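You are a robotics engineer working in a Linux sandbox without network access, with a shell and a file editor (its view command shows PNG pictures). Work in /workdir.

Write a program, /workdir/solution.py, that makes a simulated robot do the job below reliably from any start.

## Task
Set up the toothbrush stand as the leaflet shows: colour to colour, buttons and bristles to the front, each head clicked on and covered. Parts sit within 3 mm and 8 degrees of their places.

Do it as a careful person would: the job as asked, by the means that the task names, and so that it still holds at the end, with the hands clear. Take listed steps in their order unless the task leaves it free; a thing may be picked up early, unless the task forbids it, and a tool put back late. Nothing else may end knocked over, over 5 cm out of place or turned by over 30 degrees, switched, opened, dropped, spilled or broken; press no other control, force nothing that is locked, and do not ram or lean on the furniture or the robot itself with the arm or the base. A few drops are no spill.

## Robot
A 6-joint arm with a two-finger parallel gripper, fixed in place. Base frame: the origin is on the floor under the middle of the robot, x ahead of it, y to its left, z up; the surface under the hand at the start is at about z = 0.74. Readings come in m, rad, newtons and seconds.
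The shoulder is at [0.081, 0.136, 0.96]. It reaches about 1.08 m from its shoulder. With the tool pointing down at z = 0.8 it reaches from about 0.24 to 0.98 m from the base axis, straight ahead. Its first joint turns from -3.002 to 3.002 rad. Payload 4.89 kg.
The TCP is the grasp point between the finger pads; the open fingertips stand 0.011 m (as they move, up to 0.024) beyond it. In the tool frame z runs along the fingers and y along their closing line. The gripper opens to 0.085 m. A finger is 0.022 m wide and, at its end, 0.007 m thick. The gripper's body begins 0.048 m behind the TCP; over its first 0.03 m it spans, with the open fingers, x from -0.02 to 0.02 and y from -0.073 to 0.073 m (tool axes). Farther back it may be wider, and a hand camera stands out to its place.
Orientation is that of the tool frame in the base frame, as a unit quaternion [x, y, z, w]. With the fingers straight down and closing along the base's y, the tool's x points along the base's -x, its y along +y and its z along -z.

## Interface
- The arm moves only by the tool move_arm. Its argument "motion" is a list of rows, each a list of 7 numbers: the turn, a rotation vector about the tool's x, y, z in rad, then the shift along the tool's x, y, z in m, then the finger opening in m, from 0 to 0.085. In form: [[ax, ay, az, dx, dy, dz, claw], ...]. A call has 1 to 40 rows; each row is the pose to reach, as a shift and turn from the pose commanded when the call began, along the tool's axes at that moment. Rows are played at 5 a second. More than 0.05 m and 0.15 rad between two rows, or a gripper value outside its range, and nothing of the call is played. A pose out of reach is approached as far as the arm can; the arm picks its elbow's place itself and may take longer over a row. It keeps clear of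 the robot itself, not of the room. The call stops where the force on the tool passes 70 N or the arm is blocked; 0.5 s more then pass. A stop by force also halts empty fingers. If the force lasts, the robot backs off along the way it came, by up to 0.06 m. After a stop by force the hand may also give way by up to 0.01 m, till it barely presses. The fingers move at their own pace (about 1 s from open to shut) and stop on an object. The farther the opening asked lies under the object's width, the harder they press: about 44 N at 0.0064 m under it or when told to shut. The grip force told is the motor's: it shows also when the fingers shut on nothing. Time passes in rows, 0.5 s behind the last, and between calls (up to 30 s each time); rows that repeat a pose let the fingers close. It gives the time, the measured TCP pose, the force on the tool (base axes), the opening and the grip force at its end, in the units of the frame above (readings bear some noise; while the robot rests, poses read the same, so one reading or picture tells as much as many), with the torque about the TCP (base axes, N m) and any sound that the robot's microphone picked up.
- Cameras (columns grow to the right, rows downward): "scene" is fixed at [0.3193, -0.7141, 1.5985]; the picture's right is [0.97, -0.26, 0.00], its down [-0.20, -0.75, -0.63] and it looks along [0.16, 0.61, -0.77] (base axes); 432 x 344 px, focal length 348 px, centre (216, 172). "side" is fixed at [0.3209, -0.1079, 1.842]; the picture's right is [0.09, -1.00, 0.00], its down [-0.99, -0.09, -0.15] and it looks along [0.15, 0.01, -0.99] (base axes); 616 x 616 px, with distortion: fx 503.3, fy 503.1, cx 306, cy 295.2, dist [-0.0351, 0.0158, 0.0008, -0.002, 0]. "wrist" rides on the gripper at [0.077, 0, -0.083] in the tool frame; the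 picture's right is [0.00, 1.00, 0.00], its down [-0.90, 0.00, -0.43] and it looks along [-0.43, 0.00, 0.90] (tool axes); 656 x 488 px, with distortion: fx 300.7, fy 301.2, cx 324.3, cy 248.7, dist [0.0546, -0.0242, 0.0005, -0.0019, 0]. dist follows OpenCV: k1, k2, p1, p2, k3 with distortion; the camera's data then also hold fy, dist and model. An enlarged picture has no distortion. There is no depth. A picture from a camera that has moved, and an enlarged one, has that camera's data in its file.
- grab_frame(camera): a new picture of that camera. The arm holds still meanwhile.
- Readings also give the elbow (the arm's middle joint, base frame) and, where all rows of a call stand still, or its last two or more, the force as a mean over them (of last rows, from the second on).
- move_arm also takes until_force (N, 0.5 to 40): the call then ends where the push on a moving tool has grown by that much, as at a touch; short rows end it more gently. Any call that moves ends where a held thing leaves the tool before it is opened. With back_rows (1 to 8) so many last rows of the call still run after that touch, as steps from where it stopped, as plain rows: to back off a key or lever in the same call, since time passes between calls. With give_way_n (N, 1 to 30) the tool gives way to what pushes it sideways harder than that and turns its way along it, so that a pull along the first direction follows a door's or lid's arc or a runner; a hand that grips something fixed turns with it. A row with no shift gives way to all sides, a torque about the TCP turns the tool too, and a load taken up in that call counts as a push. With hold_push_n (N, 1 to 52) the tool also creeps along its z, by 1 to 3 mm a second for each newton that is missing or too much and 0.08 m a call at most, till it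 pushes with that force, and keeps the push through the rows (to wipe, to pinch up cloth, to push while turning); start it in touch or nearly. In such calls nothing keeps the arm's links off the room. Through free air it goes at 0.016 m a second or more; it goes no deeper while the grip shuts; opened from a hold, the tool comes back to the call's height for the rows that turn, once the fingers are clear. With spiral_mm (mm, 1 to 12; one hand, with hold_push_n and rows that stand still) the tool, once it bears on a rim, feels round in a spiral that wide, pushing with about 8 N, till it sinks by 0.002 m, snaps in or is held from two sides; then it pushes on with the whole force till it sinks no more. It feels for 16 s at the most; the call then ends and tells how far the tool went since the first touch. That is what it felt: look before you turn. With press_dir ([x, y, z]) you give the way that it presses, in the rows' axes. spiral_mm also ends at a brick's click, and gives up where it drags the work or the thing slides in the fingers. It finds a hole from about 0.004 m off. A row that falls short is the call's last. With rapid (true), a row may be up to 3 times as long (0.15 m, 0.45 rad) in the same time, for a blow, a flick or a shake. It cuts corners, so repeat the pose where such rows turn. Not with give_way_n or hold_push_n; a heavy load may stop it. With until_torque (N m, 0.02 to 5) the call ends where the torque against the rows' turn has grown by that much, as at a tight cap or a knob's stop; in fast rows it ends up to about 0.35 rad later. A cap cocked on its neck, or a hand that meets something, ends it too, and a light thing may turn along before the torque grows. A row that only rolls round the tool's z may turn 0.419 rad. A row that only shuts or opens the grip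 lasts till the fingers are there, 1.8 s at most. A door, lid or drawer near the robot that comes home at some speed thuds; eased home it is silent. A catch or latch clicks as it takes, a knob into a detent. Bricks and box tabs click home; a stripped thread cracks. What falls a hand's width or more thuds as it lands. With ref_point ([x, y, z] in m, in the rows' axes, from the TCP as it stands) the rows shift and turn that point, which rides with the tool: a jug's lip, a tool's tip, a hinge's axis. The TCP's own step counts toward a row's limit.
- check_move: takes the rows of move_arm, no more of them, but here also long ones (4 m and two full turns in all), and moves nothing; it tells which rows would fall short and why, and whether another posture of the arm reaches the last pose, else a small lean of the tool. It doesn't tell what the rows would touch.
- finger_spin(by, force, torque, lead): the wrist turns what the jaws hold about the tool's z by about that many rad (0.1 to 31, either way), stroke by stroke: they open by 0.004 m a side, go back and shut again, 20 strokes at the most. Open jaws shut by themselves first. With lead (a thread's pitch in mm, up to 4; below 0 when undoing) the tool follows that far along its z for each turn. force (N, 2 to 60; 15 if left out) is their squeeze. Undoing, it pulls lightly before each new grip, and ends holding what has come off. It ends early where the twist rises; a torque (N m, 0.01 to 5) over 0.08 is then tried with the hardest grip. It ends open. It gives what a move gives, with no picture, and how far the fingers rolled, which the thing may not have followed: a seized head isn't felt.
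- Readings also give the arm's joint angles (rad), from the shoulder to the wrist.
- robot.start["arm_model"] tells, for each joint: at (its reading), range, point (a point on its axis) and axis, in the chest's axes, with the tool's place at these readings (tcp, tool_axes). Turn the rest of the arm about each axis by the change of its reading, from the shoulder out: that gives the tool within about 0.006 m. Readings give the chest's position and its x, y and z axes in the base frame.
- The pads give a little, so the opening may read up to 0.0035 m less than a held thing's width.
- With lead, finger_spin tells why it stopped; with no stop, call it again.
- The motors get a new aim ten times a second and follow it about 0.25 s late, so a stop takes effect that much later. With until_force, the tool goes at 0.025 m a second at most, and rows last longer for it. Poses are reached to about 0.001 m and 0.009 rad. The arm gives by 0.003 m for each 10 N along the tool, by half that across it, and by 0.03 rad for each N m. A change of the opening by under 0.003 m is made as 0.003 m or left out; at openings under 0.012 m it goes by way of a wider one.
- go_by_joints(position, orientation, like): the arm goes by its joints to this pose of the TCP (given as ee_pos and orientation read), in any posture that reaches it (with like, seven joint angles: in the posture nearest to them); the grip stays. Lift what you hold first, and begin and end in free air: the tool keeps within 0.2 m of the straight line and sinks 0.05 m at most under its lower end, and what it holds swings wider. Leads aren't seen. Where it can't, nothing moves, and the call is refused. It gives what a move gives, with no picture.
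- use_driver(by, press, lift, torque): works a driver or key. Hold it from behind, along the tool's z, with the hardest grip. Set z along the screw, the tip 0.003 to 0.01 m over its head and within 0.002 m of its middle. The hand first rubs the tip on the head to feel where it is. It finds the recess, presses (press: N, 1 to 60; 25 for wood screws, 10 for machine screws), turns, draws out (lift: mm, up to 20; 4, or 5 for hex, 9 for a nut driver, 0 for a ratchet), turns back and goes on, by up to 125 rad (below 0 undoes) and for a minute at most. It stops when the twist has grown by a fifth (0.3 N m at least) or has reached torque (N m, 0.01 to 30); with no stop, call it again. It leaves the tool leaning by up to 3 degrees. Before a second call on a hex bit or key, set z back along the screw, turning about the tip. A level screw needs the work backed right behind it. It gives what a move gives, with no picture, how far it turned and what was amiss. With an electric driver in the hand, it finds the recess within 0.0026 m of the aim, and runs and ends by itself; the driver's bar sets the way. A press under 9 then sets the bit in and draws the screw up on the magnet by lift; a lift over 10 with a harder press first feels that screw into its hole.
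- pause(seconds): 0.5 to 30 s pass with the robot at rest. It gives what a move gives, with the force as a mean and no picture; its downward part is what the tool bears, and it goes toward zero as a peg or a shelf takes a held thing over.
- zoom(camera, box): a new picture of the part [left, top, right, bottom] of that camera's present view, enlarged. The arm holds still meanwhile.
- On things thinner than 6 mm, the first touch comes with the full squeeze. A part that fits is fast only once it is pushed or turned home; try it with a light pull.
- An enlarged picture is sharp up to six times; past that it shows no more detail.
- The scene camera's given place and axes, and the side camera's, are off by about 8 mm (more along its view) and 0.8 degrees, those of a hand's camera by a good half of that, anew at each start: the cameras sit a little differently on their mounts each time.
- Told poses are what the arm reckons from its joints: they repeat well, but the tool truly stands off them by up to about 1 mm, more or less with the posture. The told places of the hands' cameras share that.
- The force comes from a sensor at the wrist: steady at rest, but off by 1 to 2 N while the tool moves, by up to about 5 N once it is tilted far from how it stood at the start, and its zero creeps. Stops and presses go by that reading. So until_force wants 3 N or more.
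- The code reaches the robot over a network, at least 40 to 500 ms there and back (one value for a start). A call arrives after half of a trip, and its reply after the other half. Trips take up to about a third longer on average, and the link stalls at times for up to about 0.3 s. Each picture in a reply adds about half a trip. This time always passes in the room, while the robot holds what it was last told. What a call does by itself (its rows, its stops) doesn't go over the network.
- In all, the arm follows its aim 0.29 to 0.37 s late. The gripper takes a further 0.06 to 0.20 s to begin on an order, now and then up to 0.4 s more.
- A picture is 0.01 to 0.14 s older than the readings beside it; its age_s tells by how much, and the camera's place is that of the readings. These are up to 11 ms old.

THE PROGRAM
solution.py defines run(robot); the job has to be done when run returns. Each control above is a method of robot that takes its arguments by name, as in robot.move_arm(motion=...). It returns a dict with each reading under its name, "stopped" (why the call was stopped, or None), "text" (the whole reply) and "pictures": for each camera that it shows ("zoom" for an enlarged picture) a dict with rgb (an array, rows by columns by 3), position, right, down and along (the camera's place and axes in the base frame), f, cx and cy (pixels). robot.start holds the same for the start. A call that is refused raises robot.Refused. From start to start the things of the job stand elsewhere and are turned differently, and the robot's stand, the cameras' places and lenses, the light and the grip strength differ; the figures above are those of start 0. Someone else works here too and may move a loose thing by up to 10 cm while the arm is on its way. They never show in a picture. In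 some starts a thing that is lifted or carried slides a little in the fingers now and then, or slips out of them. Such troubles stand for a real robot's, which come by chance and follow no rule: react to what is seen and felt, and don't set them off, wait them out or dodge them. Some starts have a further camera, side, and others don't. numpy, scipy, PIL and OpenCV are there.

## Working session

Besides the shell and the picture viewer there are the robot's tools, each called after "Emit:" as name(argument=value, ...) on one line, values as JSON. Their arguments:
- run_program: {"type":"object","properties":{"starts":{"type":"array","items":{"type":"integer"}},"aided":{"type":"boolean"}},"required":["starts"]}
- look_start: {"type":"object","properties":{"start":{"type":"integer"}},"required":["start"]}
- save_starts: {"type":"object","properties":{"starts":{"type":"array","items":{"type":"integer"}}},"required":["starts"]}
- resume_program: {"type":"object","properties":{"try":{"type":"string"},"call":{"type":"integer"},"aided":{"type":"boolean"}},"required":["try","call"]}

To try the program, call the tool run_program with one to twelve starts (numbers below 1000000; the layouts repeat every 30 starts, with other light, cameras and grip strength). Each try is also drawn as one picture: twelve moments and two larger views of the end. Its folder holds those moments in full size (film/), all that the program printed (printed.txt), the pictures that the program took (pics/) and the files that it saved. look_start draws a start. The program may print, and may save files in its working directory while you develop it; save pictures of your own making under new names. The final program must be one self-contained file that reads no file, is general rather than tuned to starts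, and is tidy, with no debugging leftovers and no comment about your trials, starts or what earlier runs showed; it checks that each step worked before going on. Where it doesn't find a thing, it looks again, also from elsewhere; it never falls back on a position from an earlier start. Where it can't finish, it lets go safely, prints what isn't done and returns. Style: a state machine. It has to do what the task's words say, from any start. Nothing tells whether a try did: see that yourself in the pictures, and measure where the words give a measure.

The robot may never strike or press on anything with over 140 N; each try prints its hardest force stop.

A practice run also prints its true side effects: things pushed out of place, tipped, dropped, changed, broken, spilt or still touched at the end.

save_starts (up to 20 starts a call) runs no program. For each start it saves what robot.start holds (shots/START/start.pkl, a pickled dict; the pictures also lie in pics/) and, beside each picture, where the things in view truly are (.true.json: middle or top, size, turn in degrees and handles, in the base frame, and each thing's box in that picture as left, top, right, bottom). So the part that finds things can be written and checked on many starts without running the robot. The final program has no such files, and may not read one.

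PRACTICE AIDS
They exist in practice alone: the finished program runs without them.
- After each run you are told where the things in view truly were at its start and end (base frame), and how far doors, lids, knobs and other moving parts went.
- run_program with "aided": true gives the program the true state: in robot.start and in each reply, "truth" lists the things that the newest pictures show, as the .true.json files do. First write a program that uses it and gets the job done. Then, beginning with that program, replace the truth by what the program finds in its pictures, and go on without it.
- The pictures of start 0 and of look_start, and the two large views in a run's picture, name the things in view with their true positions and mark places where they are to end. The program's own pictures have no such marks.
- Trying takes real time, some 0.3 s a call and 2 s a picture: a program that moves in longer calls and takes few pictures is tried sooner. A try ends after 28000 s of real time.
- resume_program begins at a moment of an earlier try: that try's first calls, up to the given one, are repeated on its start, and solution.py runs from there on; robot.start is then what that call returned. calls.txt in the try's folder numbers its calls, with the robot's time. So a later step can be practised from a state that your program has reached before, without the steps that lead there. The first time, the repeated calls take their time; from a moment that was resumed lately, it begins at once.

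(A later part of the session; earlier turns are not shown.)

```bash
cd /workdir && cat dev/p1*.py
```

```text
"""Sets up the toothbrush stand: cups, floss pot and tube, handles, heads, covers.

The wrist camera finds the parts by colour and shape, is calibrated on the stand, and
measures each part on the table, in the fingers and in its place. Job is the state machine.
Lengths are in metres and angles in radians. A part's frame has its origin in the middle of
its foot, z along its axis and its front (button, bristles) towards -y; so has the stand's.
"""
from dataclasses import dataclass, field
from enum import Enum, auto
from functools import cached_property, lru_cache
from itertools import product

import cv2
import numpy as np
from scipy.ndimage import map_coordinates, maximum_filter, minimum_filter, uniform_filter1d
from scipy.optimize import least_squares
from scipy.sparse import coo_matrix
from scipy.sparse.csgraph import dijkstra
from scipy.spatial import cKDTree
from scipy.spatial.transform import Rotation

UP, FRONT = np.array([0.0, 0.0, 1.0]), np.array([0.0, -1.0, 0.0])
rad = np.radians


# ------------------------------------------------------------------ poses

def wrap(angle, period=2 * np.pi):
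    return (angle + period / 2) % period - period / 2


def rotation(vector):
    return Rotation.from_rotvec(vector).as_matrix()


def turn_of(matrix):
    return Rotation.from_matrix(matrix).as_rotvec()


def about_z(angle):
    c, s = np.cos(angle), np.sin(angle)
    return np.array([[c, -s, 0], [s, c, 0], [0, 0, 1.0]])


def heading(vector):
    return float(np.arctan2(vector[1], vector[0]))


def unit(vector):
    return vector / (np.linalg.norm(vector, axis=-1, keepdims=True) + 1e-12)


def apart(a, b):
    """The level distance between points."""
    return np.linalg.norm(np.asarray(a)[..., :2] - np.asarray(b)[..., :2], axis=-1)


class Pose:
    """A frame: place t and axes R. pose(points) maps out of it, pose @ other chains frames."""

    def __init__(self, t, R=None):
        self.t = np.array(t, float)
        self.R = np.eye(3) if R is None else np.array(R, float)

    def __call__(self, points):
        return np.asarray(points) @ self.R.T + self.t

    def __matmul__(self, other):
        return Pose(self(other.t), self.R @ other.R)

    def inverse(self):
        return Pose(-self.t @ self.R, self.R.T)

    def shifted(self, offset):
        return Pose(self.t + offset, self.R)

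    def at_height(self, z):
        return Pose([self.t[0], self.t[1], z], self.R)

    def spun(self, angle):
        """Turned about its own z."""
        return Pose(self.t, self.R @ about_z(angle))

    def swung(self, angle, pivot):
        """Turned about the plumb line through pivot."""
        return Pose(pivot + about_z(angle) @ (self.t - pivot), about_z(angle) @ self.R)

    def towards(self, other, share):
        return Pose(self.t + share * (other.t - self.t), self.R @ rotation(share * turn_of(self.R.T @ other.R)))

    @property
    def yaw(self):
        return heading(self.R[:, 0])

    @property
    def lean(self):
        return float(np.arccos(np.clip(self.R[2, 2], -1, 1)))


def upright(x, y, z, yaw=0.0):
    return Pose([x, y, z], about_z(yaw))


# ------------------------------------------------------------------ the things

COLOURS = ("red", "yellow", "green", "blue")
LABELS = COLOURS + ("teal", "purple", "orange", "white", "wood")
WHITE, WOOD = LABELS.index("white"), LABELS.index("wood")

TABLE_Z = 0.74
STAND_HALF = np.array([0.125, 0.065])
STAND_TOP, STAND_FLOOR = 0.028, 0.008
RING_X = dict(zip(COLOURS, (-0.084, -0.028, 0.028, 0.084)))
RING_Y, RING_RADIUS, RING_INNER, BACK_Y = -0.037, 0.022, 0.0165, 0.030
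RACK_TOP, PEG_TOP = 0.010, 0.032
HANDLE_TOP, SHAFT_TOP, HEAD_TOP = 0.135, 0.157, 0.072
COVER_SEAT = 0.0415
COVER_BACK = 0.0012  # a head's top edge lies behind its axis, and a cover hangs level only over that edge
LEAFLET_WIDTH, LEAFLET_LENGTH, LEAFLET_SLOPE = 0.42, 0.297, rad(60)


def ring(z, rx, ry=None, count=48):
    a = np.linspace(0, 2 * np.pi, count, endpoint=False)
    return np.c_[rx * np.cos(a), (rx if ry is None else ry) * np.sin(a), np.full(count, z)]


class Shape:
    """A part as a stack of sections (z, half width, half depth, colour up to the next one).

    skin: coloured points on the surface; hulls: convex pieces as (points, z range whose outline
    is a true edge); circles: further edges (z, radius, seen all round from above 1, below -1, never 0);
    details: small hulls that only give edges, with the side they show from, if they sit on one.
    """

    def __init__(self, sections, hulls, circles=(), spacing=0.006, details=()):
        self.sections = np.array([s[:3] for s in sections])
        self.height, self.radius = self.sections[-1, 0], self.sections[:, 1].max()
        self.points = np.vstack([ring(*s, 16) for s in self.sections] + [hull for hull, _, _ in details])
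        self.length = self.points[:, 2].max()
        self.hulls = [(np.vstack([ring(*s) for s in self.sections[a:b + 1]]), span) for a, b, span in hulls]
        self.circles, self.details = circles, details
        points, normals, labels = [], [], []
        for low, high in zip(sections, sections[1:]):
            if low[3] is None:
                continue
            levels = max(1, round((high[0] - low[0]) / spacing))
            for k in (np.arange(levels) + 0.5) / levels:
                z, rx, ry = np.array(low[:3]) * (1 - k) + np.array(high[:3]) * k
                points.append(ring(z, rx, ry, 16))
                normals.append(unit(ring(0, ry, rx, 16)))
                labels += [LABELS.index(low[3])] * 16
        z, rx, ry, colour = sections[-1]
        if colour:
            for k, count in ((0.3, 8), (0.75, 16)):
                points.append(ring(z, rx * k, ry * k, count))
                normals.append(np.tile(UP, (count, 1)))
                labels += [LABELS.index(colour)] * count
        self.skin, self.normals, self.labels = np.vstack(points), np.vstack(normals), np.array(labels)
        self.colour = next((l for l in labels if l != WHITE), WHITE)
        self.middle = np.array([0, 0, self.height / 2])
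        on_side = min(rad(np.arange(80, 100, 0.5)), key=lambda lean: self.resting(0, 0, 0, lean)(0.8 * self.middle)[2])
        self.leans = (0.0, on_side, np.pi) if self.height < 4 * self.radius else (0.0, on_side)

    def resting(self, x, y, support, lean=0.0, yaw=0.0):
        """The pose with its middle over x, y in which it rests on a top of that height."""
        return self.set_on(about_z(yaw) @ rotation([lean, 0, 0]), x, y, support)

    def set_on(self, axes, x, y, support):
        middle = axes @ self.middle
        return Pose([x - middle[0], y - middle[1], support - (self.points @ axes[2]).min()], axes)


def round_shape(profile, *rest):
    return Shape([(z, r, r, c) for z, r, c in profile], *rest)


def box(x, y, z):
    return np.array(list(product(x, y, z)), float)


def handle_shape(c):
    shaft = np.vstack([ring(HANDLE_TOP, .0024), ring(SHAFT_TOP - .0008, .0024)])
    return round_shape([(0, .0134, None), (.001, .014, c), (.045, .014, c), (.060, .014, c), (.096, .014, c),
                        (.1245, .0127, c), (HANDLE_TOP, .009, c)], [(0, 2, (0, .044)), (2, 6, (.061, 1))],
                       [(HANDLE_TOP, .009, 1), (0, .0134, -1)], 0.009, [(shaft, (.138, 1), None)])


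def head_shape(c):
    neck = np.vstack([ring(.023, .0056), ring(.034, .0037)])
    plate = box((-.0053, .0053), (.0018, .0062), (.049, .071))
    return Shape([(0, .0075, .0075, c), (.006, .0075, .0075, c), (.013, .0071, .0071, c), (.023, .0056, .0056, "white"),
                  (.034, .0037, .0037, "white"), (.050, .0032, .0032, None), (.0501, .0052, .0066, "white"),
                  (HEAD_TOP, .0052, .0066, None)], [(0, 3, (0, .0225))], [(.023, .0056, 0), (0, .0075, -1)], 0.005,
                 [(neck, (.025, .033), None), (plate, (.054, 1), FRONT)])


CUP = round_shape([(0, .0234, None), (.001, .0239, "teal"), (.022, .024, "teal"), (.078, .0279, "teal")],
                  [(0, 2, (0, .021)), (2, 3, (.023, 1))], [(.078, .0279, 1), (.078, .0259, 1), (0, .0234, -1)], 0.011)
FLOSS = round_shape([(0, .0174, None), (.001, .0178, "white"), (.0216, .018, "orange"), (.033, .018, None),
                     (.037, .018, "orange"), (.046, .018, None), (.048, .016, "orange")], [(0, 6, (0, 1))],
                    [(.0216, .018, 0), (.048, .016, 1), (0, .0174, -1)])
TUBE = Shape([(0, .0158, .0158, "green"), (.020, .0158, .0158, None), (.026, .0158, .0158, "white"),
              (.060, .018, .0131, "white"), (.075, .01925, .01, "white"), (.090, .0205, .0069, "white"),
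              (.105, .02175, .0037, "white"), (.120, .023, .0006, None)],
             [(0, 1, (0, .019)), (2, 3, (.027, .059)), (3, 4, (.0605, .0745)), (4, 5, (.0755, .0895)),
              (5, 6, (.0905, .1045)), (6, 7, (.1055, 1))], [(.0255, .0158, 0)], 0.006)
COVER = round_shape([(0, .0124, "purple"), (.0308, .0124, None), (.0328, .0104, "purple")], [(0, 2, (0, 1))],
                    [(.0308, .0124, 0), (.0328, .0104, 1), (0, .0124, -1), (0, .0108, -1)])
BUCKET = round_shape([(0, .05, "green"), (.12, .068, "green")], [(0, 1, (0, 1))], (), 0.02)


@dataclass(eq=False)
class Part:
    """One of the things to fit, and what is known of it. doubtful: it may rest otherwise than it seemed."""
    kind: str
    shape: Shape
    colour: str = ""
    pose: Pose = None
    yaw_known: bool = False
    doubtful: bool = False
    slot: "Slot" = None

    @property
    def name(self):
        return f"{self.colour} {self.kind}".strip()

    @property
    def period(self):
        """The turn about its axis after which it looks the same; 0 for a round part."""
        return {"handle": 2 * np.pi, "head": 2 * np.pi, "tube": np.pi}.get(self.kind, 0)

    @property
    def fallen(self):
        return self.pose.lean > rad(30)

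    @property
    def middle(self):
        return self.pose(self.shape.middle)

    @property
    def support(self):
        """The height of what it rests on."""
        return self.pose(self.shape.points)[:, 2].min()


@dataclass(eq=False)
class Slot:
    """A place of the leaflet: offset is the part's foot from that of the stand, or of the base's part.

    seated: the part was felt to go home.
    """
    name: str
    kind: str
    colour: str
    offset: tuple
    base: "Slot" = None
    part: Part = None
    tries: int = 0
    seated: bool = False
    done: bool = False

    @property
    def depth(self):
        """How far the part sinks from where it first can touch."""
        return {"head": SHAFT_TOP - HANDLE_TOP, "cover": HEAD_TOP - COVER_SEAT}.get(self.kind, STAND_TOP - STAND_FLOOR)

    def rests_on(self, other):
        return self.base is not None and (self.base is other or self.base.rests_on(other))


def make_parts():
    parts = [Part("handle", handle_shape(c), c) for c in COLOURS]
    parts += [Part("cup", CUP), Part("cup", CUP), Part("tube", TUBE), Part("floss", FLOSS)]
    return parts + [Part("cover", COVER) for _ in COLOURS] + [Part("head", head_shape(c), c) for c in COLOURS]


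def make_slots():
    """The places in the leaflet's order."""
    back = [Slot(name, name.split()[-1], "", (x, BACK_Y, STAND_FLOOR))
            for name, x in (("left cup", -0.088), ("right cup", 0.088), ("floss", 0.025), ("tube", -0.025))]
    handles = [Slot(f"{c} handle", "handle", c, (RING_X[c], RING_Y, STAND_FLOOR)) for c in COLOURS]
    heads = [Slot(f"{s.colour} head", "head", s.colour, (0, 0, HANDLE_TOP), s) for s in handles]
    covers = [Slot(f"cover on the {s.name}", "cover", "", (0, COVER_BACK, COVER_SEAT), s) for s in heads]
    return back + handles + heads + covers


# ------------------------------------------------------------------ the hand's shape

def fingertip(opening):
    """How far the fingertips stand beyond the TCP."""
    return 0.024 - 0.0572 + np.sqrt(0.0572 ** 2 - (opening / 2 - 0.006) ** 2)


def finger_blocks(opening):
    """Fingers, links and palm as convex blocks between rectangles (x0, x1, y0, y1, z), tool frame."""
    h, e = opening / 2, fingertip(opening)
    blocks = [[(-.02, .02, -.03, .03, -.048), (-.025, .025, -.04, .04, -.08)]]
    for s in (-1, 1):
        blocks.append([(-.011, .011, s * h, s * (h + .008), e), (-.011, .011, s * h, s * (h + .014), e - .012)])
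        blocks.append([(-.011, .011, s * h, s * (h + .014), e - .012), (-.011, .011, s * h, s * (h + .015), e - .038)])
        blocks.append([(-.015, .015, s * h, s * (h + .031), e - .038), (-.02, .02, s * .008, s * max(.063, h + .031), -.056)])
        blocks.append([(-.02, .02, s * .008, s * max(.063, h + .031), -.056), (-.02, .02, s * .008, s * .07, -.08)])
    return blocks


def block_points(block, spacing):
    low, high = np.array(block)
    counts = [2 + int(abs(d) / spacing) for d in (high[1] - high[0], high[3] - high[2], high[4] - low[4])]
    u, v, w = (g.ravel() for g in np.meshgrid(*[np.linspace(0, 1, n) for n in counts]))
    r = low + np.outer(w, high - low)
    return np.c_[r[:, 0] + u * (r[:, 1] - r[:, 0]), r[:, 2] + v * (r[:, 3] - r[:, 2]), r[:, 4]]


@lru_cache
def hand_points(opening):
    """Points that fill the fingers, the body, the camera and the box behind it."""
    rear = [[(.056, .106, -.022, .022, -.071), (.03, .106, -.022, .022, -.12)],
            [(-.06, -.02, -.022, .022, -.076), (-.06, -.02, -.022, .022, -.12)]]
    points = [block_points(b, 0.011) for b in finger_blocks(opening) + rear]
    return np.vstack(points + [ring(z, 0.04, count=20) for z in np.arange(-0.09, -0.215, -0.012)])
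```

```bash
cd /workdir && sed -n 1,330p dev/p2*.py
```

```text
# ------------------------------------------------------------------ pictures

# Hue range (degrees, in log chromaticity about white) and least saturation of each colour.
HUES = {"red": (-29, 8, .34), "yellow": (-96, -71, .34), "green": (-156, -98, .22), "blue": (92, 152, .2),
        "teal": (160, 202, .3), "purple": (22, 84, .1)}
COLLAR_HUES = {"red": -14, "yellow": -83, "green": -133, "blue": 125}
# Weights of log red, green and blue that grow from each colour towards white.
PALLOR = {"red": (-1, .7, .3), "yellow": (-.4, -.6, 1), "green": (.7, -1, .3), "blue": (1, 0, -1)}
WOOD_CHROMA, STAND_CHROMA = np.array([0.27, -0.27]), np.array([0.05, -0.03])


def ramp(x, middle, width):
    return np.clip((x - middle) / width + 0.5, 0, 1)


def chroma(rgb):
    log = np.log(np.asarray(rgb, np.float32) + 6)
    return log[..., 0] - log[..., 1], log[..., 2] - log[..., 1]


def camera_axes(picture):
    return Rotation.from_matrix(np.array([picture[k] for k in ("right", "down", "along")]).T).as_matrix()


class Rig:
    """The wrist camera: its told mount on the tool, the correction to that, and its white point."""

    def __init__(self, start):
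        tool = Pose(start["ee_pos"], Rotation.from_quat(start["orientation"]).as_matrix())
        picture = start["pictures"]["wrist"]
        self.told = tool.inverse() @ Pose(picture["position"], camera_axes(picture))
        self.correction = np.zeros(6)
        self.white = np.zeros(2)
        self.f, self.centre = picture["f"], np.array([picture["cx"], picture["cy"]])
        self.size = np.array(picture["rgb"].shape[1::-1])

    def mount(self, correction=None):
        c = self.correction if correction is None else correction
        return self.told @ Pose(c[:3], rotation(c[3:]))


class View:
    """A wrist picture with the tool's pose.

    free is 1 where the hand doesn't hide the room; layers holds one map for each label and, last, free.
    """

    def __init__(self, picture, position, opening, rig):
        self.tool = Pose(position, camera_axes(picture) @ rig.told.R.T)
        self.rig, self.opening = rig, opening
        self.f = np.array([picture["f"], picture.get("fy", picture["f"])])
        self.centre = np.array([picture["cx"], picture["cy"]]) - 0.5
        self.dist = picture.get("dist", np.zeros(5))
        self.image = cv2.GaussianBlur(np.asarray(picture["rgb"], np.float32), (0, 0), 0.8)
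        self.size = np.array(self.image.shape[1::-1])
        self.refresh()

    def refresh(self):
        """Takes over the rig's present calibration."""
        self.camera = self.tool @ self.rig.mount()
        gain = np.exp([-self.rig.white[0], 0, -self.rig.white[1]])
        a, b = chroma(np.minimum(self.image * (gain / gain.min()), 255))
        hue, sat = np.degrees(np.arctan2(b, a)), np.hypot(a, b)
        lit = ramp(self.image.max(2), 22, 14)

        def within(low, high):
            return ramp((high - low) / 2 - abs(wrap(hue - (high + low) / 2, 360)), 0, 8) * lit

        maps = [within(low, high) * ramp(sat, least, least * 0.5) for low, high, least in HUES.values()]
        brown = within(-72, -30)
        samples = sat[(brown > 0.5) & (sat > 0.16)]
        wood = np.clip(np.percentile(samples, 40), 0.25, 0.55) if samples.size > 5000 else 0.38
        orange, pale = ramp(sat, 1.6 * wood, 0.5 * wood), ramp(-sat, -0.6 * wood, 0.35 * wood)
        maps += [brown * orange, pale * ramp(self.image.max(2), 55, 30), brown * (1 - orange) * (1 - pale)]
        self.free = np.ones(sat.shape, np.float32)
        for block in finger_blocks(self.opening):
            self.paint(self.free, self.tool(block_points(block, 1.0)), 0)
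        self.layers = np.dstack([np.rint(m * self.free * 255).astype(np.uint8) for m in maps + [self.free]])

    @cached_property
    def slopes(self):
        """The change of the three colours to the right, then downward, with dark parts brought up."""
        smooth = cv2.GaussianBlur(self.image, (0, 0), 1.6)
        level = np.sqrt(smooth.mean(2, keepdims=True) / 120 + 0.1)
        return (np.dstack(np.gradient(smooth, axis=(1, 0))) / level).astype(np.float32)

    def project(self, points, camera=None):
        camera = camera or self.camera
        q = (np.asarray(points) - camera.t) @ camera.R
        depth = np.maximum(q[..., 2], 0.005)
        x, y = q[..., 0] / depth, q[..., 1] / depth
        k1, k2, p1, p2, _ = self.dist
        r2 = np.minimum(x * x + y * y, 2.5)
        g = 1 + k1 * r2 + k2 * r2 * r2
        xd, yd = np.clip(x, -2, 2), np.clip(y, -2, 2)
        return np.stack([x * g + 2 * p1 * xd * yd + p2 * (r2 + 2 * xd * xd),
                         y * g + 2 * p2 * xd * yd + p1 * (r2 + 2 * yd * yd)], -1) * self.f + self.centre

    def scale(self, point):
        """Pixels for each metre at that point."""
        return self.f[0] / max((point - self.camera.t) @ self.camera.R[:, 2], 0.02)

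    def paint(self, image, points, value):
        hull = cv2.convexHull(np.clip(self.project(points), -2e4, 2e4).round().astype(np.int32))
        cv2.fillConvexPoly(image, hull, value)

    def hidden_by(self, solids):
        """1 where none of those convex point sets nor the hand is seen."""
        free = self.free.copy()
        for points in solids:
            self.paint(free, points, 0)
        return free

    def lookup(self, uv, image=None):
        """The nearest pixels of layers (0 to 1), or of that image; 0 outside the picture."""
        image, gain = (self.layers, 1 / 255) if image is None else (image, 1)
        ij = np.rint(uv).astype(int)
        inside = ((ij >= 0) & (ij < self.size)).all(-1) * np.float32(gain)
        ij = np.clip(ij, 0, self.size - 1)
        values = image[ij[..., 1], ij[..., 0]]
        return values * (inside if image.ndim == 2 else inside[..., None])

    def colours(self, uv):
        flat = uv.reshape(-1, 2).T[::-1]
        return np.stack([map_coordinates(self.image[..., k], flat, order=1, mode="nearest")
                         for k in range(3)], -1).reshape(uv.shape[:-1] + (3,))

    def edges(self, uv, normals, reach):
        """The clearest edge within reach pixels along each normal: its offset and its strength."""
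        steps = np.arange(-reach - 1.5, reach + 1.51, 0.5)
        profile = self.colours(uv[:, None] + normals[:, None] * steps[:, None])
        level = np.sqrt(profile.mean((1, 2)) / 120 + 0.1)[:, None]
        slope = np.linalg.norm(profile[:, 2:] - profile[:, :-2], axis=2) / level
        steps = steps[1:-1]
        peaks = (slope[:, 1:-1] >= slope[:, :-2]) & (slope[:, 1:-1] > slope[:, 2:])
        k = (peaks * slope[:, 1:-1] * np.exp(-0.6 * (steps[1:-1] / reach) ** 2)).argmax(1) + 1
        i = np.arange(len(k))
        a, b, c = slope[i, k - 1], slope[i, k], slope[i, k + 1]
        return steps[k] + 0.25 * (a - c) / np.minimum(a - 2 * b + c, -1e-6), b * peaks[i, k - 1]


def solids_of(part, pose=None):
    """Convex point sets that cover the part."""
    pose, sections = pose or part.pose, part.shape.sections
    return [pose(np.vstack([ring(z, a + 0.001, b + 0.001, 16) for z, a, b in pair]))
            for pair in zip(sections, sections[1:])]


# ------------------------------------------------------------------ matching colours

def outline(hulls, pose, view, spacing):
    """Points on the hulls' silhouettes (in the part's frame) and their outward normals in the picture."""
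    points, normals = [], []
    for hull, (low, high) in hulls:
        uv = view.project(pose(hull))
        order = cv2.convexHull(uv.astype(np.float32), returnPoints=False).ravel()
        order = np.append(order, order[0])
        length = np.r_[0, np.cumsum(np.linalg.norm(np.diff(uv[order], axis=0), axis=1))]
        at = np.arange(0, length[-1], max(spacing * view.scale(pose(hull.mean(0))), 1.5))
        k = np.clip(np.searchsorted(length, at, "right") - 1, 0, len(order) - 2)
        share = ((at - length[k]) / np.maximum(length[k + 1] - length[k], 1e-9))[:, None]
        p = hull[order[k]] * (1 - share) + hull[order[k + 1]] * share
        n = unit(uv[order[k + 1]] - uv[order[k]])[:, ::-1] * [1, -1]
        n *= np.sign(((uv[order[k]] - uv.mean(0)) * n).sum(1))[:, None]
        keep = (p[:, 2] >= low - 1e-6) & (p[:, 2] <= high)
        points.append(p[keep])
        normals.append(n[keep])
    return np.vstack(points), np.vstack(normals)


def facing(shape, pose, view):
    """How squarely the camera looks onto each point of the skin: 0 to 1."""
    return np.maximum((unit(view.camera.t - pose(shape.skin)) * (shape.normals @ pose.R.T)).sum(1), 0)


def match(shape, pose, views, shifts=((0, 0, 0),), masks=None, strict=True):
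    """How well the pictures' colours fit the part at pose plus each shift: up to 1.

    Its own colours on its skin count for it, and its main colour just outside against it.
    Other parts' colours may hide it, so they count little. strict: each of its colours has to show.
    """
    shifts = np.asarray(shifts, float)[:, None]
    groups = [shape.labels == label for label in np.unique(shape.labels)]
    hits, seen = np.zeros((2, len(groups), len(shifts)))
    spill, around = np.zeros((2, len(shifts)))
    for index, view in enumerate(views):
        free = view.free if masks is None else masks[index]
        skin = pose(shape.skin)
        uv = view.project(skin + shifts)
        values, weight = view.lookup(uv), view.lookup(uv, free) * facing(shape, pose, view)
        own = values[:, np.arange(len(skin)), shape.labels]
        other = np.clip(values[..., :WHITE].sum(-1) - values[..., shape.colour], 0, 1)
        for g, group in enumerate(groups):
            hits[g] += (own * weight)[:, group].sum(1) / group.sum()
            seen[g] += (weight * (1 - 0.75 * other))[:, group].sum(1) / group.sum()
        points, normals = outline(shape.hulls, pose, view, 0.006)
        gap = max(2.0, 0.003 * view.scale(pose.t))
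        uv = view.project(pose(points) + shifts) + normals * gap
        weight = view.lookup(uv, free)
        spill += (view.lookup(uv)[..., shape.colour] * weight).sum(1)
        around += weight.sum(1)
    shown = np.prod(hits / (seen + 0.02), 0) ** (1 / len(groups)) if strict else hits.sum(0) / (seen.sum(0) + 0.02)
    return shown - 0.7 * spill / (around + 1)


def grid(reach, step, axes=((1, 0, 0), (0, 1, 0))):
    line = np.arange(-round(reach / step), round(reach / step) + 1) * step
    return np.stack(np.meshgrid(*[line] * len(axes)), -1).reshape(-1, len(axes)) @ np.array(axes, float)


def best_shift(scores, shifts):
    weight = np.maximum(scores - (scores.max() - 0.03), 0)
    return weight @ shifts / weight.sum()


def slide_to_match(shape, pose, views, reach, masks=None):
    """The level shift of pose, up to reach, at which the colours fit best: (pose, score)."""
    for extent, step in ((reach, max(reach / 5, 0.002)), (max(reach / 5, 0.002), max(reach / 15, 0.001))):
        shifts = grid(extent, step)
        scores = match(shape, pose, views, shifts, masks)
        pose = pose.shifted(best_shift(scores, shifts))
    return pose, float(scores.max())


def roughly_match(shape, poses, views, masks):
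    """The one of those poses that fits best after a rough shift, far along its axis if it lies: (pose, score)."""
    results = []
    for pose in poses:
        along, shifts = pose.R[:, 2] * [1, 1, 0], grid(0.008, 0.008)
        if np.linalg.norm(along) > 0.5:
            shifts = np.outer(np.linspace(-0.48, 0.48, 9) * shape.height, along)[:, None] + grid(0.007, 0.007, [np.cross(UP, along)])
        scores = match(shape, pose, views, shifts.reshape(-1, 3), masks)
        results.append((pose.shifted(shifts.reshape(-1, 3)[scores.argmax()]), float(scores.max())))
    return max(results, key=lambda r: r[1])


class Plan:
    """The table as a grid, onto which the views' colour maps are laid at any height."""
    STEP = 0.004

    def __init__(self, views, table, low=(0.15, -0.85), high=(1.15, 0.7)):
        self.views, self.table = views, table
        self.xy = np.stack(np.meshgrid(*[np.arange(a, b, self.STEP) for a, b in zip(low, high)]), -1)
        self.cache = {}

    def level(self, height):
        """Each label's share among the views that see the point at that height."""
        if height not in self.cache:
            points = np.dstack([self.xy, np.full(self.xy.shape[:2], self.table + height)])
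            total = sum(view.lookup(view.project(points)) for view in self.views)
            self.cache[height] = (total[..., :-1] / (total[..., -1:] + 0.3)).astype(np.float32)
        return self.cache[height]

    def blur(self, image, size):
        return cv2.GaussianBlur(image, (0, 0), size / self.STEP)

    def spots(self, shape, pose):
        """Places where the main colour shows as it would on the part in that pose, the clearest first."""
        z = pose(shape.skin[shape.labels == shape.colour] * UP)[:, 2] - self.table
        heights = np.unique(np.round(np.linspace(z.min(), z.max(), 5) / 0.012)) * 0.012
        image = np.mean([self.level(h)[..., shape.colour] for h in heights], 0)
        image = self.blur(image, shape.radius * 0.45) - 0.6 * self.blur(image, shape.radius * 2.5)
        top = (image == maximum_filter(image, 7)) & (image > 0.04) & (self.blur(self.level(0)[..., WOOD], 0.04) > 0.08)
        return self.xy[top][np.argsort(-image[top])]

    def rim(self, middle):
        """The x of the table's front edge and the y of its right and left ends: the lines at which the wood stops."""
        wood, x, y = self.level(0)[..., WOOD], self.xy[0, :, 0], self.xy[:, 0, 1]

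        def step(profile):
            return np.convolve(profile, np.r_[np.ones(4), 0, -np.ones(4)], "same")

        front = x[np.argmax(step(wood[abs(y - middle[1]) < 0.45].mean(0)) * (x < middle[0] - 0.06))]
        across = step(wood[:, abs(x - front - 0.13) < 0.12].mean(1))
        return front, y[np.argmax(across * (y < middle[1] - 0.3))], y[np.argmin(across * (y > middle[1] + 0.3))]

    def bare(self):
        """Points of the table that have nothing but wood round them."""
        wood = minimum_filter(self.blur(self.level(0)[..., WOOD], 0.012), 31)
        return self.xy[::5, ::5][wood[::5, ::5] > 0.4]


# ------------------------------------------------------------------ fitting edges

@dataclass
class Fit:
    """A fitted pose, with the share and count of the model's edge points that were found there."""
    pose: Pose
    share: float
    count: int
    edges: list = field(default_factory=list)
    colour: float = 1.0
    mask: np.ndarray = None

    @property
    def good(self):
        return self.count > 20 and self.share > (0.4 if self.colour > 0.05 else 0.8)

    @property
    def merit(self):
        return self.share + 0.3 * self.colour


def faces(pose, side, view):
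    """How squarely that side of the part is turned to the camera, seen along its axis: -1 to 1."""
    return float(unit(pose.inverse()(view.camera.t) * [1, 1, 0]) @ side)


def part_edges(shape, yaw_known=False, span=(0, 1)):
    """A function that gives the part's visible edge points between those heights, and their normals in a view."""
    def edges(pose, view):
        hulls = shape.hulls + [(hull, z) for hull, z, side in shape.details
                               if side is None or yaw_known and faces(pose, side, view) > 0.6]
        points, normals = ([x] for x in outline(hulls, pose, view, min(0.0015, shape.radius / 8)))
        for z, radius, end in shape.circles:
            p = ring(z, radius, count=int(np.clip(radius * 4000, 32, 80)))
            out = unit(p * [1, 1, 0])
            sight = unit(pose.inverse()(view.camera.t) - p)
            near = ((out * sight).sum(1) > 0.1 * np.hypot(*sight.T[:2])) & (end >= 0)
            keep = near | (end * sight[:, 2] > 0.1)
            points.append(p[keep])
            normals.append(curve_normals(view, pose, p[keep], np.cross(UP, out[keep])))
        points, normals = np.vstack(points), np.vstack(normals)
        keep = (points[:, 2] >= span[0] - 1e-6) & (points[:, 2] <= span[1])
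        return points[keep], normals[keep]
    return edges


def flattened(model, across, give):
```

```bash
cd /workdir && sed -n 330,630p dev/p2*.py
```

```text
def flattened(model, across, give):
    """The model of a part that is squeezed by that share along across."""
    def edges(pose, view):
        points, normals = model(pose, view)
        return points - give * np.outer(points @ across, across), normals
    return edges


def curve_normals(view, pose, points, tangents):
    return unit(view.project(pose(points + tangents * 1e-4)) - view.project(pose(points)))[:, ::-1] * [1, -1]


def stand_edges(pose, view):
    """The outer edges of the four rings and the rim of the top."""
    circle = ring(STAND_TOP, RING_RADIUS, count=40)
    points = [circle + [x, RING_Y, 0] for x in RING_X.values()]
    tangents = [np.cross(UP, unit(circle * [1, 1, 0]))] * 4
    for along, count in ((0, 40), (1, 20)):
        for side in (-1, 1):
            p = np.full((count, 3), STAND_TOP)
            p[:, along] = np.linspace(-0.96, 0.96, count) * STAND_HALF[along]
            p[:, 1 - along] = side * STAND_HALF[1 - along]
            points.append(p)
            tangents.append(np.tile(np.eye(3)[along], (count, 1)))
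    points = np.vstack(points)
    return points, curve_normals(view, pose, points, np.vstack(tangents))


def nudged(pose, step, pivot, axes):
    """The pose shifted by step[:3] and turned by step[3:] about pivot, along those axes."""
    R = rotation(axes @ step[3:])
    return Pose(pivot + R @ (pose.t - pivot) + axes @ step[:3], R @ pose.R)


def fit_edges(model, pose, views, freedom, masks=None, reaches=(0.001, 0.0006), pivot=None, axes=np.eye(3)):
    """Moves pose till the model's edges lie on those of the pictures.

    freedom tells how far each of the three shifts and turns is expected to be off; 0 holds it.
    """
    freedom = np.asarray(freedom, float)
    loose = freedom > 0
    pivot = pose.t if pivot is None else pivot
    x, found, errors, total = np.zeros(loose.sum()), [], np.zeros(0), 0

    def moved(values):
        step = np.zeros(6)
        step[loose] = values * freedom[loose]
        return nudged(pose, step, pivot, axes)

    def misfit(values):
        at = moved(values)
        return np.concatenate([((v.project(at(p)) - uv) * n).sum(1) / tolerance for v, p, uv, n, tolerance in found])

    def cost(values):
        e = misfit(values)
        return np.r_[np.sign(e) * np.sqrt(np.log1p(e * e)), 2 * values]

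    for reach in reaches:
        at, found, total = moved(x), [], 0
        for index, view in enumerate(views):
            points, normals = model(at, view)
            scale, uv = view.scale(at.t), view.project(at(points))
            pixels = max(1.5, reach * scale)
            free = view.free if masks is None else masks[index]
            clear = np.all([view.lookup(uv + normals * k * (pixels + 1), free) > 0 for k in (-1, 0, 1)], 0)
            if not clear.any():
                continue
            points, normals, uv = points[clear], normals[clear], uv[clear]
            offset, strength = view.edges(uv, normals, pixels)
            good = strength > 3.5
            tolerance = max(0.35, reach * scale / 4) * np.sqrt(1 + 8 / strength[good])
            found.append((view, points[good], (uv + normals * offset[:, None])[good], normals[good], tolerance))
            total += len(points)
        if sum(len(f[1]) for f in found) < 12:
            return Fit(pose, 0.0, 0)
        if loose.any():
            x = least_squares(cost, x, max_nfev=25).x
        errors = misfit(x)
    count = int((abs(errors) < 1.5).sum())
    return Fit(moved(x), count / total, count, found)


def edge_support(model, pose, view, shifts, mask):
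    """The share of the model's edge points that lie on an edge of the picture, at pose plus each shift."""
    points, normals = model(pose, view)
    uv = view.project(pose(points) + shifts[:, None])
    slopes, weight = view.lookup(uv, view.slopes), view.lookup(uv, mask)
    across = slopes[..., :3] * normals[:, :1] + slopes[..., 3:] * normals[:, 1:]
    along = slopes[..., :3] * normals[:, 1:] - slopes[..., 3:] * normals[:, :1]
    strength = np.maximum(np.linalg.norm(across, axis=-1) - np.linalg.norm(along, axis=-1), 0)
    return (strength / (strength + 2.5) * weight).sum(1) / (weight.sum(1) + 0.15 * len(points) + 1)


def best_pose(model, shape, poses, view, shifts, mask):
    """The one among those poses, plus one of the shifts, whose edges and colours fit best."""
    results = []
    for pose in poses:
        scores = edge_support(model, pose, view, shifts, mask)
        top = np.argsort(-scores)[:12]
        scores = scores[top] + 0.25 * match(shape, pose, [view], shifts[top], [mask])
        results.append((scores.max(), pose.shifted(shifts[top[scores.argmax()]])))
    return max(results, key=lambda r: r[0])[1]


def fit_held(part, pose, give, view):
    """Fits the part in the fingers, which was at pose and may since have slid down or swung between the pads."""
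    tool, mask = view.tool, view.free
    across, axis = tool.R[:, 1], pose.R[:, 2]
    axes = np.c_[unit(np.cross(across, axis)), across, axis]
    model = flattened(part_edges(part.shape, part.yaw_known), across @ pose.R, give)
    slides = np.outer(np.arange(-0.030, 0.0121, 0.001), axis)
    slides = (slides[:, None] + grid(0.0006, 0.0006, axes.T[:2])).reshape(-1, 3)
    swings = [nudged(pose, np.r_[0, 0, 0, 0, a, 0], tool.t, axes) for a in np.arange(-0.2, 0.2, 0.0012 / part.shape.length)]
    starts = [pose] + [best_pose(model, part.shape, poses, view, slides, mask) for poses in ([pose], swings)]
    fits = [fit_edges(model, start, [view], [.0006, .0004, .0015, .006, .012, 0], [mask], (.0015, .001, .0006), tool.t, axes)
            for start in starts]
    dbg('   held', part.name, *['| foot %s turn %s share %.2f %d' % (((f.pose.t - pose.t) @ axes * 1000).round(1), np.degrees(turn_of(f.pose.R @ pose.R.T) @ axes).round(1)[:2], f.share, f.count) for f in fits])
    return fits[np.argmax([f.share for f in fits] - np.array([0, 0.02, 0.08]))]


def calibrate(rig, stand, views, masks):
    """Fits the camera's mount and the stand's pose to views of the stand from several sides.

    Returns the stand's pose and the mean misfit in metres; None if too few views show it.
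    """
    found = []
    for view, mask in zip(views, masks):
        pose, _ = slide_stand(stand, [view], 0.024, [mask])
        fit = fit_edges(stand_edges, pose, [view], [.01, .01, .01, .02, .02, .03], [mask], (.004, .002, .001, .0006))
        if fit.share > 0.55 and fit.count > 80:
            _, points, uv, normals, tolerance = fit.edges[0]
            good = abs(((view.project(fit.pose(points)) - uv) * normals).sum(1)) < 2 * tolerance
            found.append((view, points[good], uv[good], normals[good]))
    if len(found) < 4:
        return None

    def misfit(x):
        pose, mount = upright(*x[:4]), rig.mount(x[4:])
        return np.concatenate([((v.project(pose(p), v.tool @ mount) - uv) * n).sum(1) / v.scale(pose.t)
                               for v, p, uv, n in found])

    x = least_squares(lambda x: np.r_[misfit(x) / 0.0005, x[4:] / 0.01],
                      np.r_[stand.t, stand.yaw, rig.correction], loss="soft_l1", x_scale=1e-3).x
    rig.correction = x[4:]
    return upright(*x[:4]), float(abs(misfit(x)).mean())


# ------------------------------------------------------------------ finding things

def stand_match(pose, views, shifts=((0, 0, 0),), masks=None):
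    """How well the four coloured rings show at pose plus each shift: up to 1."""
    shifts = np.asarray(shifts, float)[:, None]
    hits, seen = np.zeros((2, len(shifts)))
    for index, view in enumerate(views):
        free = view.free if masks is None else masks[index]
        for label, x in enumerate(RING_X.values()):
            on, off = (view.project(pose(ring(STAND_TOP, r, count=16) + [x, RING_Y, 0]) + shifts)
                       for r in ((RING_RADIUS + RING_INNER) / 2, RING_RADIUS + 0.0035))
            weight = view.lookup(on, free)
            hits += (np.maximum(view.lookup(on)[..., label] - view.lookup(off)[..., label], 0) * weight).sum(1)
            seen += weight.sum(1)
    return hits / (seen + 4)


def slide_stand(pose, views, reach, masks=None):
    for extent, step in ((reach, 0.002), (0.002, 0.001)):
        shifts = grid(extent, step)
        for _ in range(2):
            scores = stand_match(pose, views, shifts, masks)
            pose = pose.shifted(best_shift(scores, shifts))
            turned = [Pose(pose.t, about_z(a) @ pose.R) for a in np.linspace(-1, 1, 9) * step * 25]
            pose = turned[np.argmax([stand_match(p, views, masks=masks)[0] - 1e-4 * abs(k - 4) for k, p in enumerate(turned)])]
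    return pose, float(stand_match(pose, views, masks=masks)[0])


def find_stand(plan):
    """The stand's pose from its four rings, or None."""
    radius = np.hypot(*np.meshgrid(*[np.arange(-8, 9) * plan.STEP] * 2))
    on, off = abs(radius - 0.019) < 0.005, (radius < 0.009) | (abs(radius - 0.030) < 0.003)
    kernel = (on / on.sum() - 0.7 * off / off.sum()).astype(np.float32)
    rings = [np.sqrt(np.maximum(cv2.filter2D(plan.level(STAND_TOP)[..., k], -1, kernel), 0)) for k in range(4)]
    guesses = []
    for yaw in rad(np.arange(0, 360, 3)):
        image = 0
        for layer, x in zip(rings, RING_X.values()):
            dx, dy, _ = about_z(yaw) @ [x, RING_Y, 0] / plan.STEP
            image = image + cv2.warpAffine(layer, np.float32([[1, 0, -dx], [0, 1, -dy]]), layer.shape[::-1])
        guesses.append((image.max(), *plan.xy.reshape(-1, 2)[image.argmax()], yaw))
    score, x, y, yaw = max(guesses)
    return slide_stand(upright(x, y, plan.table, yaw), plan.views, 0.004)[0] if score > 0.9 else None


def leaflet_points(across, along):
    u, v = (g.ravel() for g in np.meshgrid(across, along))
    return np.c_[u * LEAFLET_WIDTH / 2, np.outer(v * LEAFLET_LENGTH, [np.cos(LEAFLET_SLOPE), np.sin(LEAFLET_SLOPE)])]


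def find_leaflet(plan):
    """The pose of the middle of the leaflet's lower edge: a leaning white sheet before wood."""
    inside = np.vstack([leaflet_points(np.linspace(-.96, .96, 7), [.02, .08]), leaflet_points([-.96, .96], [.25, .45, .65, .85]),
                        leaflet_points([-.5, 0, .5], [.45, .9])])
    outside = np.vstack([leaflet_points([-1.07, 1.07], [.05, .25, .45, .65, .85]),
                         leaflet_points(np.linspace(-.96, .96, 7), [0]) - [0, 0.015, 0]])

    def search(pose, reach, step, turns):
        shifts, results = grid(reach, step), []
        for turn in turns:
            at, shares = Pose(pose.t, about_z(turn) @ pose.R), []
            for points in (inside, outside):
                total = sum(v.lookup(v.project(at(points) + shifts[:, None])).sum(1) for v in plan.views)
                shares.append(total[:, WHITE] / (total[:, -1] + 8))
            score = shares[0] - shares[1]
            results.append((score.max(), at.shifted(shifts[score.argmax()])))
        return max(results, key=lambda r: r[0])

    _, pose = search(upright(0.82, 0, plan.table, -np.pi / 2), 0.33, 0.022, rad(np.arange(-48, 49, 8)))
    score, pose = search(pose, 0.03, 0.006, rad(np.arange(-8, 9, 2)))
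    return pose if score > 0.3 else None


AROUND = ring(0, 1.0, count=360)


def pallor(part, view, mask, radius, heights):
    """For each degree round the part: how near to white it is at those heights, and how well that is seen."""
    uv = view.project(part.pose(AROUND * radius + np.outer(heights, UP)[:, None]))
    free = view.lookup(uv, mask)
    square = (unit((part.pose.inverse()(view.camera.t) - radius * AROUND) * [1, 1, 0]) * AROUND).sum(1)
    pale = (np.log(view.colours(uv) + 6) @ PALLOR[part.colour] * free).sum(0) / (free.sum(0) + 1e-6)
    return pale, ramp(square, 0.55, 0.5) * ramp(free.mean(0), 0.3, 0.2)


def front_yaw(part, score, band):
    """The yaw at which the part's front lies at the score's peak, and that peak."""
    weight = np.maximum(score - score.max() + band, 0) * (AROUND @ AROUND[score.argmax()] > 0.88)
    return part.pose.yaw + heading(weight @ AROUND) + np.pi / 2, float(score.max())


def button_yaw(part, view, mask):
    """A handle's yaw, and how clearly it shows: its plate is paler than the body under and over it."""
    plate, seen = pallor(part, view, mask, 0.0146, np.linspace(0.056, 0.080, 8))
    body, also = pallor(part, view, mask, 0.0143, np.r_[0.036:0.047:0.002, 0.108:0.113:0.002])
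    seen = np.minimum(seen, also)
    between = np.arccos(np.clip(AROUND @ AROUND.T, -1, 1))
    on, off = ramp(-between, -rad(24), rad(8)), ramp(-abs(between - rad(37)), -rad(10), rad(4))
    full = max((on @ ((plate - body) * seen) / (on @ seen + 4)).max(), 0.4)
    plate = ramp((plate - body) / full, 0.55, 0.5) * seen
    return front_yaw(part, on @ plate / (on @ seen + 10) - off @ plate / (off @ seen + 1), 0.1)


def tuft_yaw(part, view, mask):
    """A head's yaw, and how clearly it shows: its coloured tuft stands between white bristles."""
    pale, seen = pallor(part, view, mask, 0.0066, np.linspace(0.056, 0.066, 11))
    pale = uniform_filter1d(pale, 13, mode="wrap")
    score = 2 * (np.minimum(np.roll(pale, 30), np.roll(pale, -30)) - pale) * seen
    return front_yaw(part, score, max(score.max() / 2, 0.01))


def collar_colour(part, view, mask):
    """The colour of a head's collar, judged against its white neck, which is lit in the same way."""
    shape, uv = part.shape, view.project(part.pose(part.shape.skin))
    weight = view.lookup(uv, mask) * facing(shape, part.pose, view) ** 2 + 1e-9
    tints = np.array(chroma(view.colours(uv)))
    collar, neck = (np.average(tints, 1, weight * group) for group in (shape.labels != WHITE, shape.labels == WHITE))
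    hue = np.degrees(heading(collar - neck))
    return min(COLLAR_HUES, key=lambda colour: abs(wrap(hue - COLLAR_HUES[colour], 360)))


def white_point(stand, views):
    """The white point, from the stand's top where it isn't overexposed, or None."""
    points = stand(np.array([[x, y, STAND_TOP] for x in np.linspace(-0.115, 0.115, 30) for y in (-0.008, -0.004, 0)]))
    colours = np.vstack([v.colours(v.project(points))[v.lookup(v.project(points))[:, -1] > 0] for v in views])
    colours = colours[(colours.max(1) < 245) & (colours.max(1) > 90)]
    return np.median(chroma(colours), 1) - STAND_CHROMA if len(colours) > 60 else None


def wood_white_point(views):
    """A first white point, from the colour of the table."""
    points = grid(0.15, 0.01) * [1, 2.5, 1] + [0.65, -0.1, TABLE_Z]
    colours = np.vstack([v.colours(v.project(points))[v.lookup(v.project(points))[:, -1] > 0] for v in views])
    return np.median(chroma(colours), 1) - WOOD_CHROMA


def on_wood(point, radius, views, masks):
    """The share of wood round a place on the table: low where the table has ended."""
    points = point + ring(0, radius + 0.012, count=24)
    wood, seen = 0, 1
    for view, free in zip(views, masks):
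        uv = view.project(points)
        values, weight = view.lookup(uv), view.lookup(uv, free)
        wood += (values[:, WOOD] * weight).sum()
        seen += (weight * (1 - np.clip(values[:, :WHITE].sum(1), 0, 1))).sum()
    return wood / seen
```

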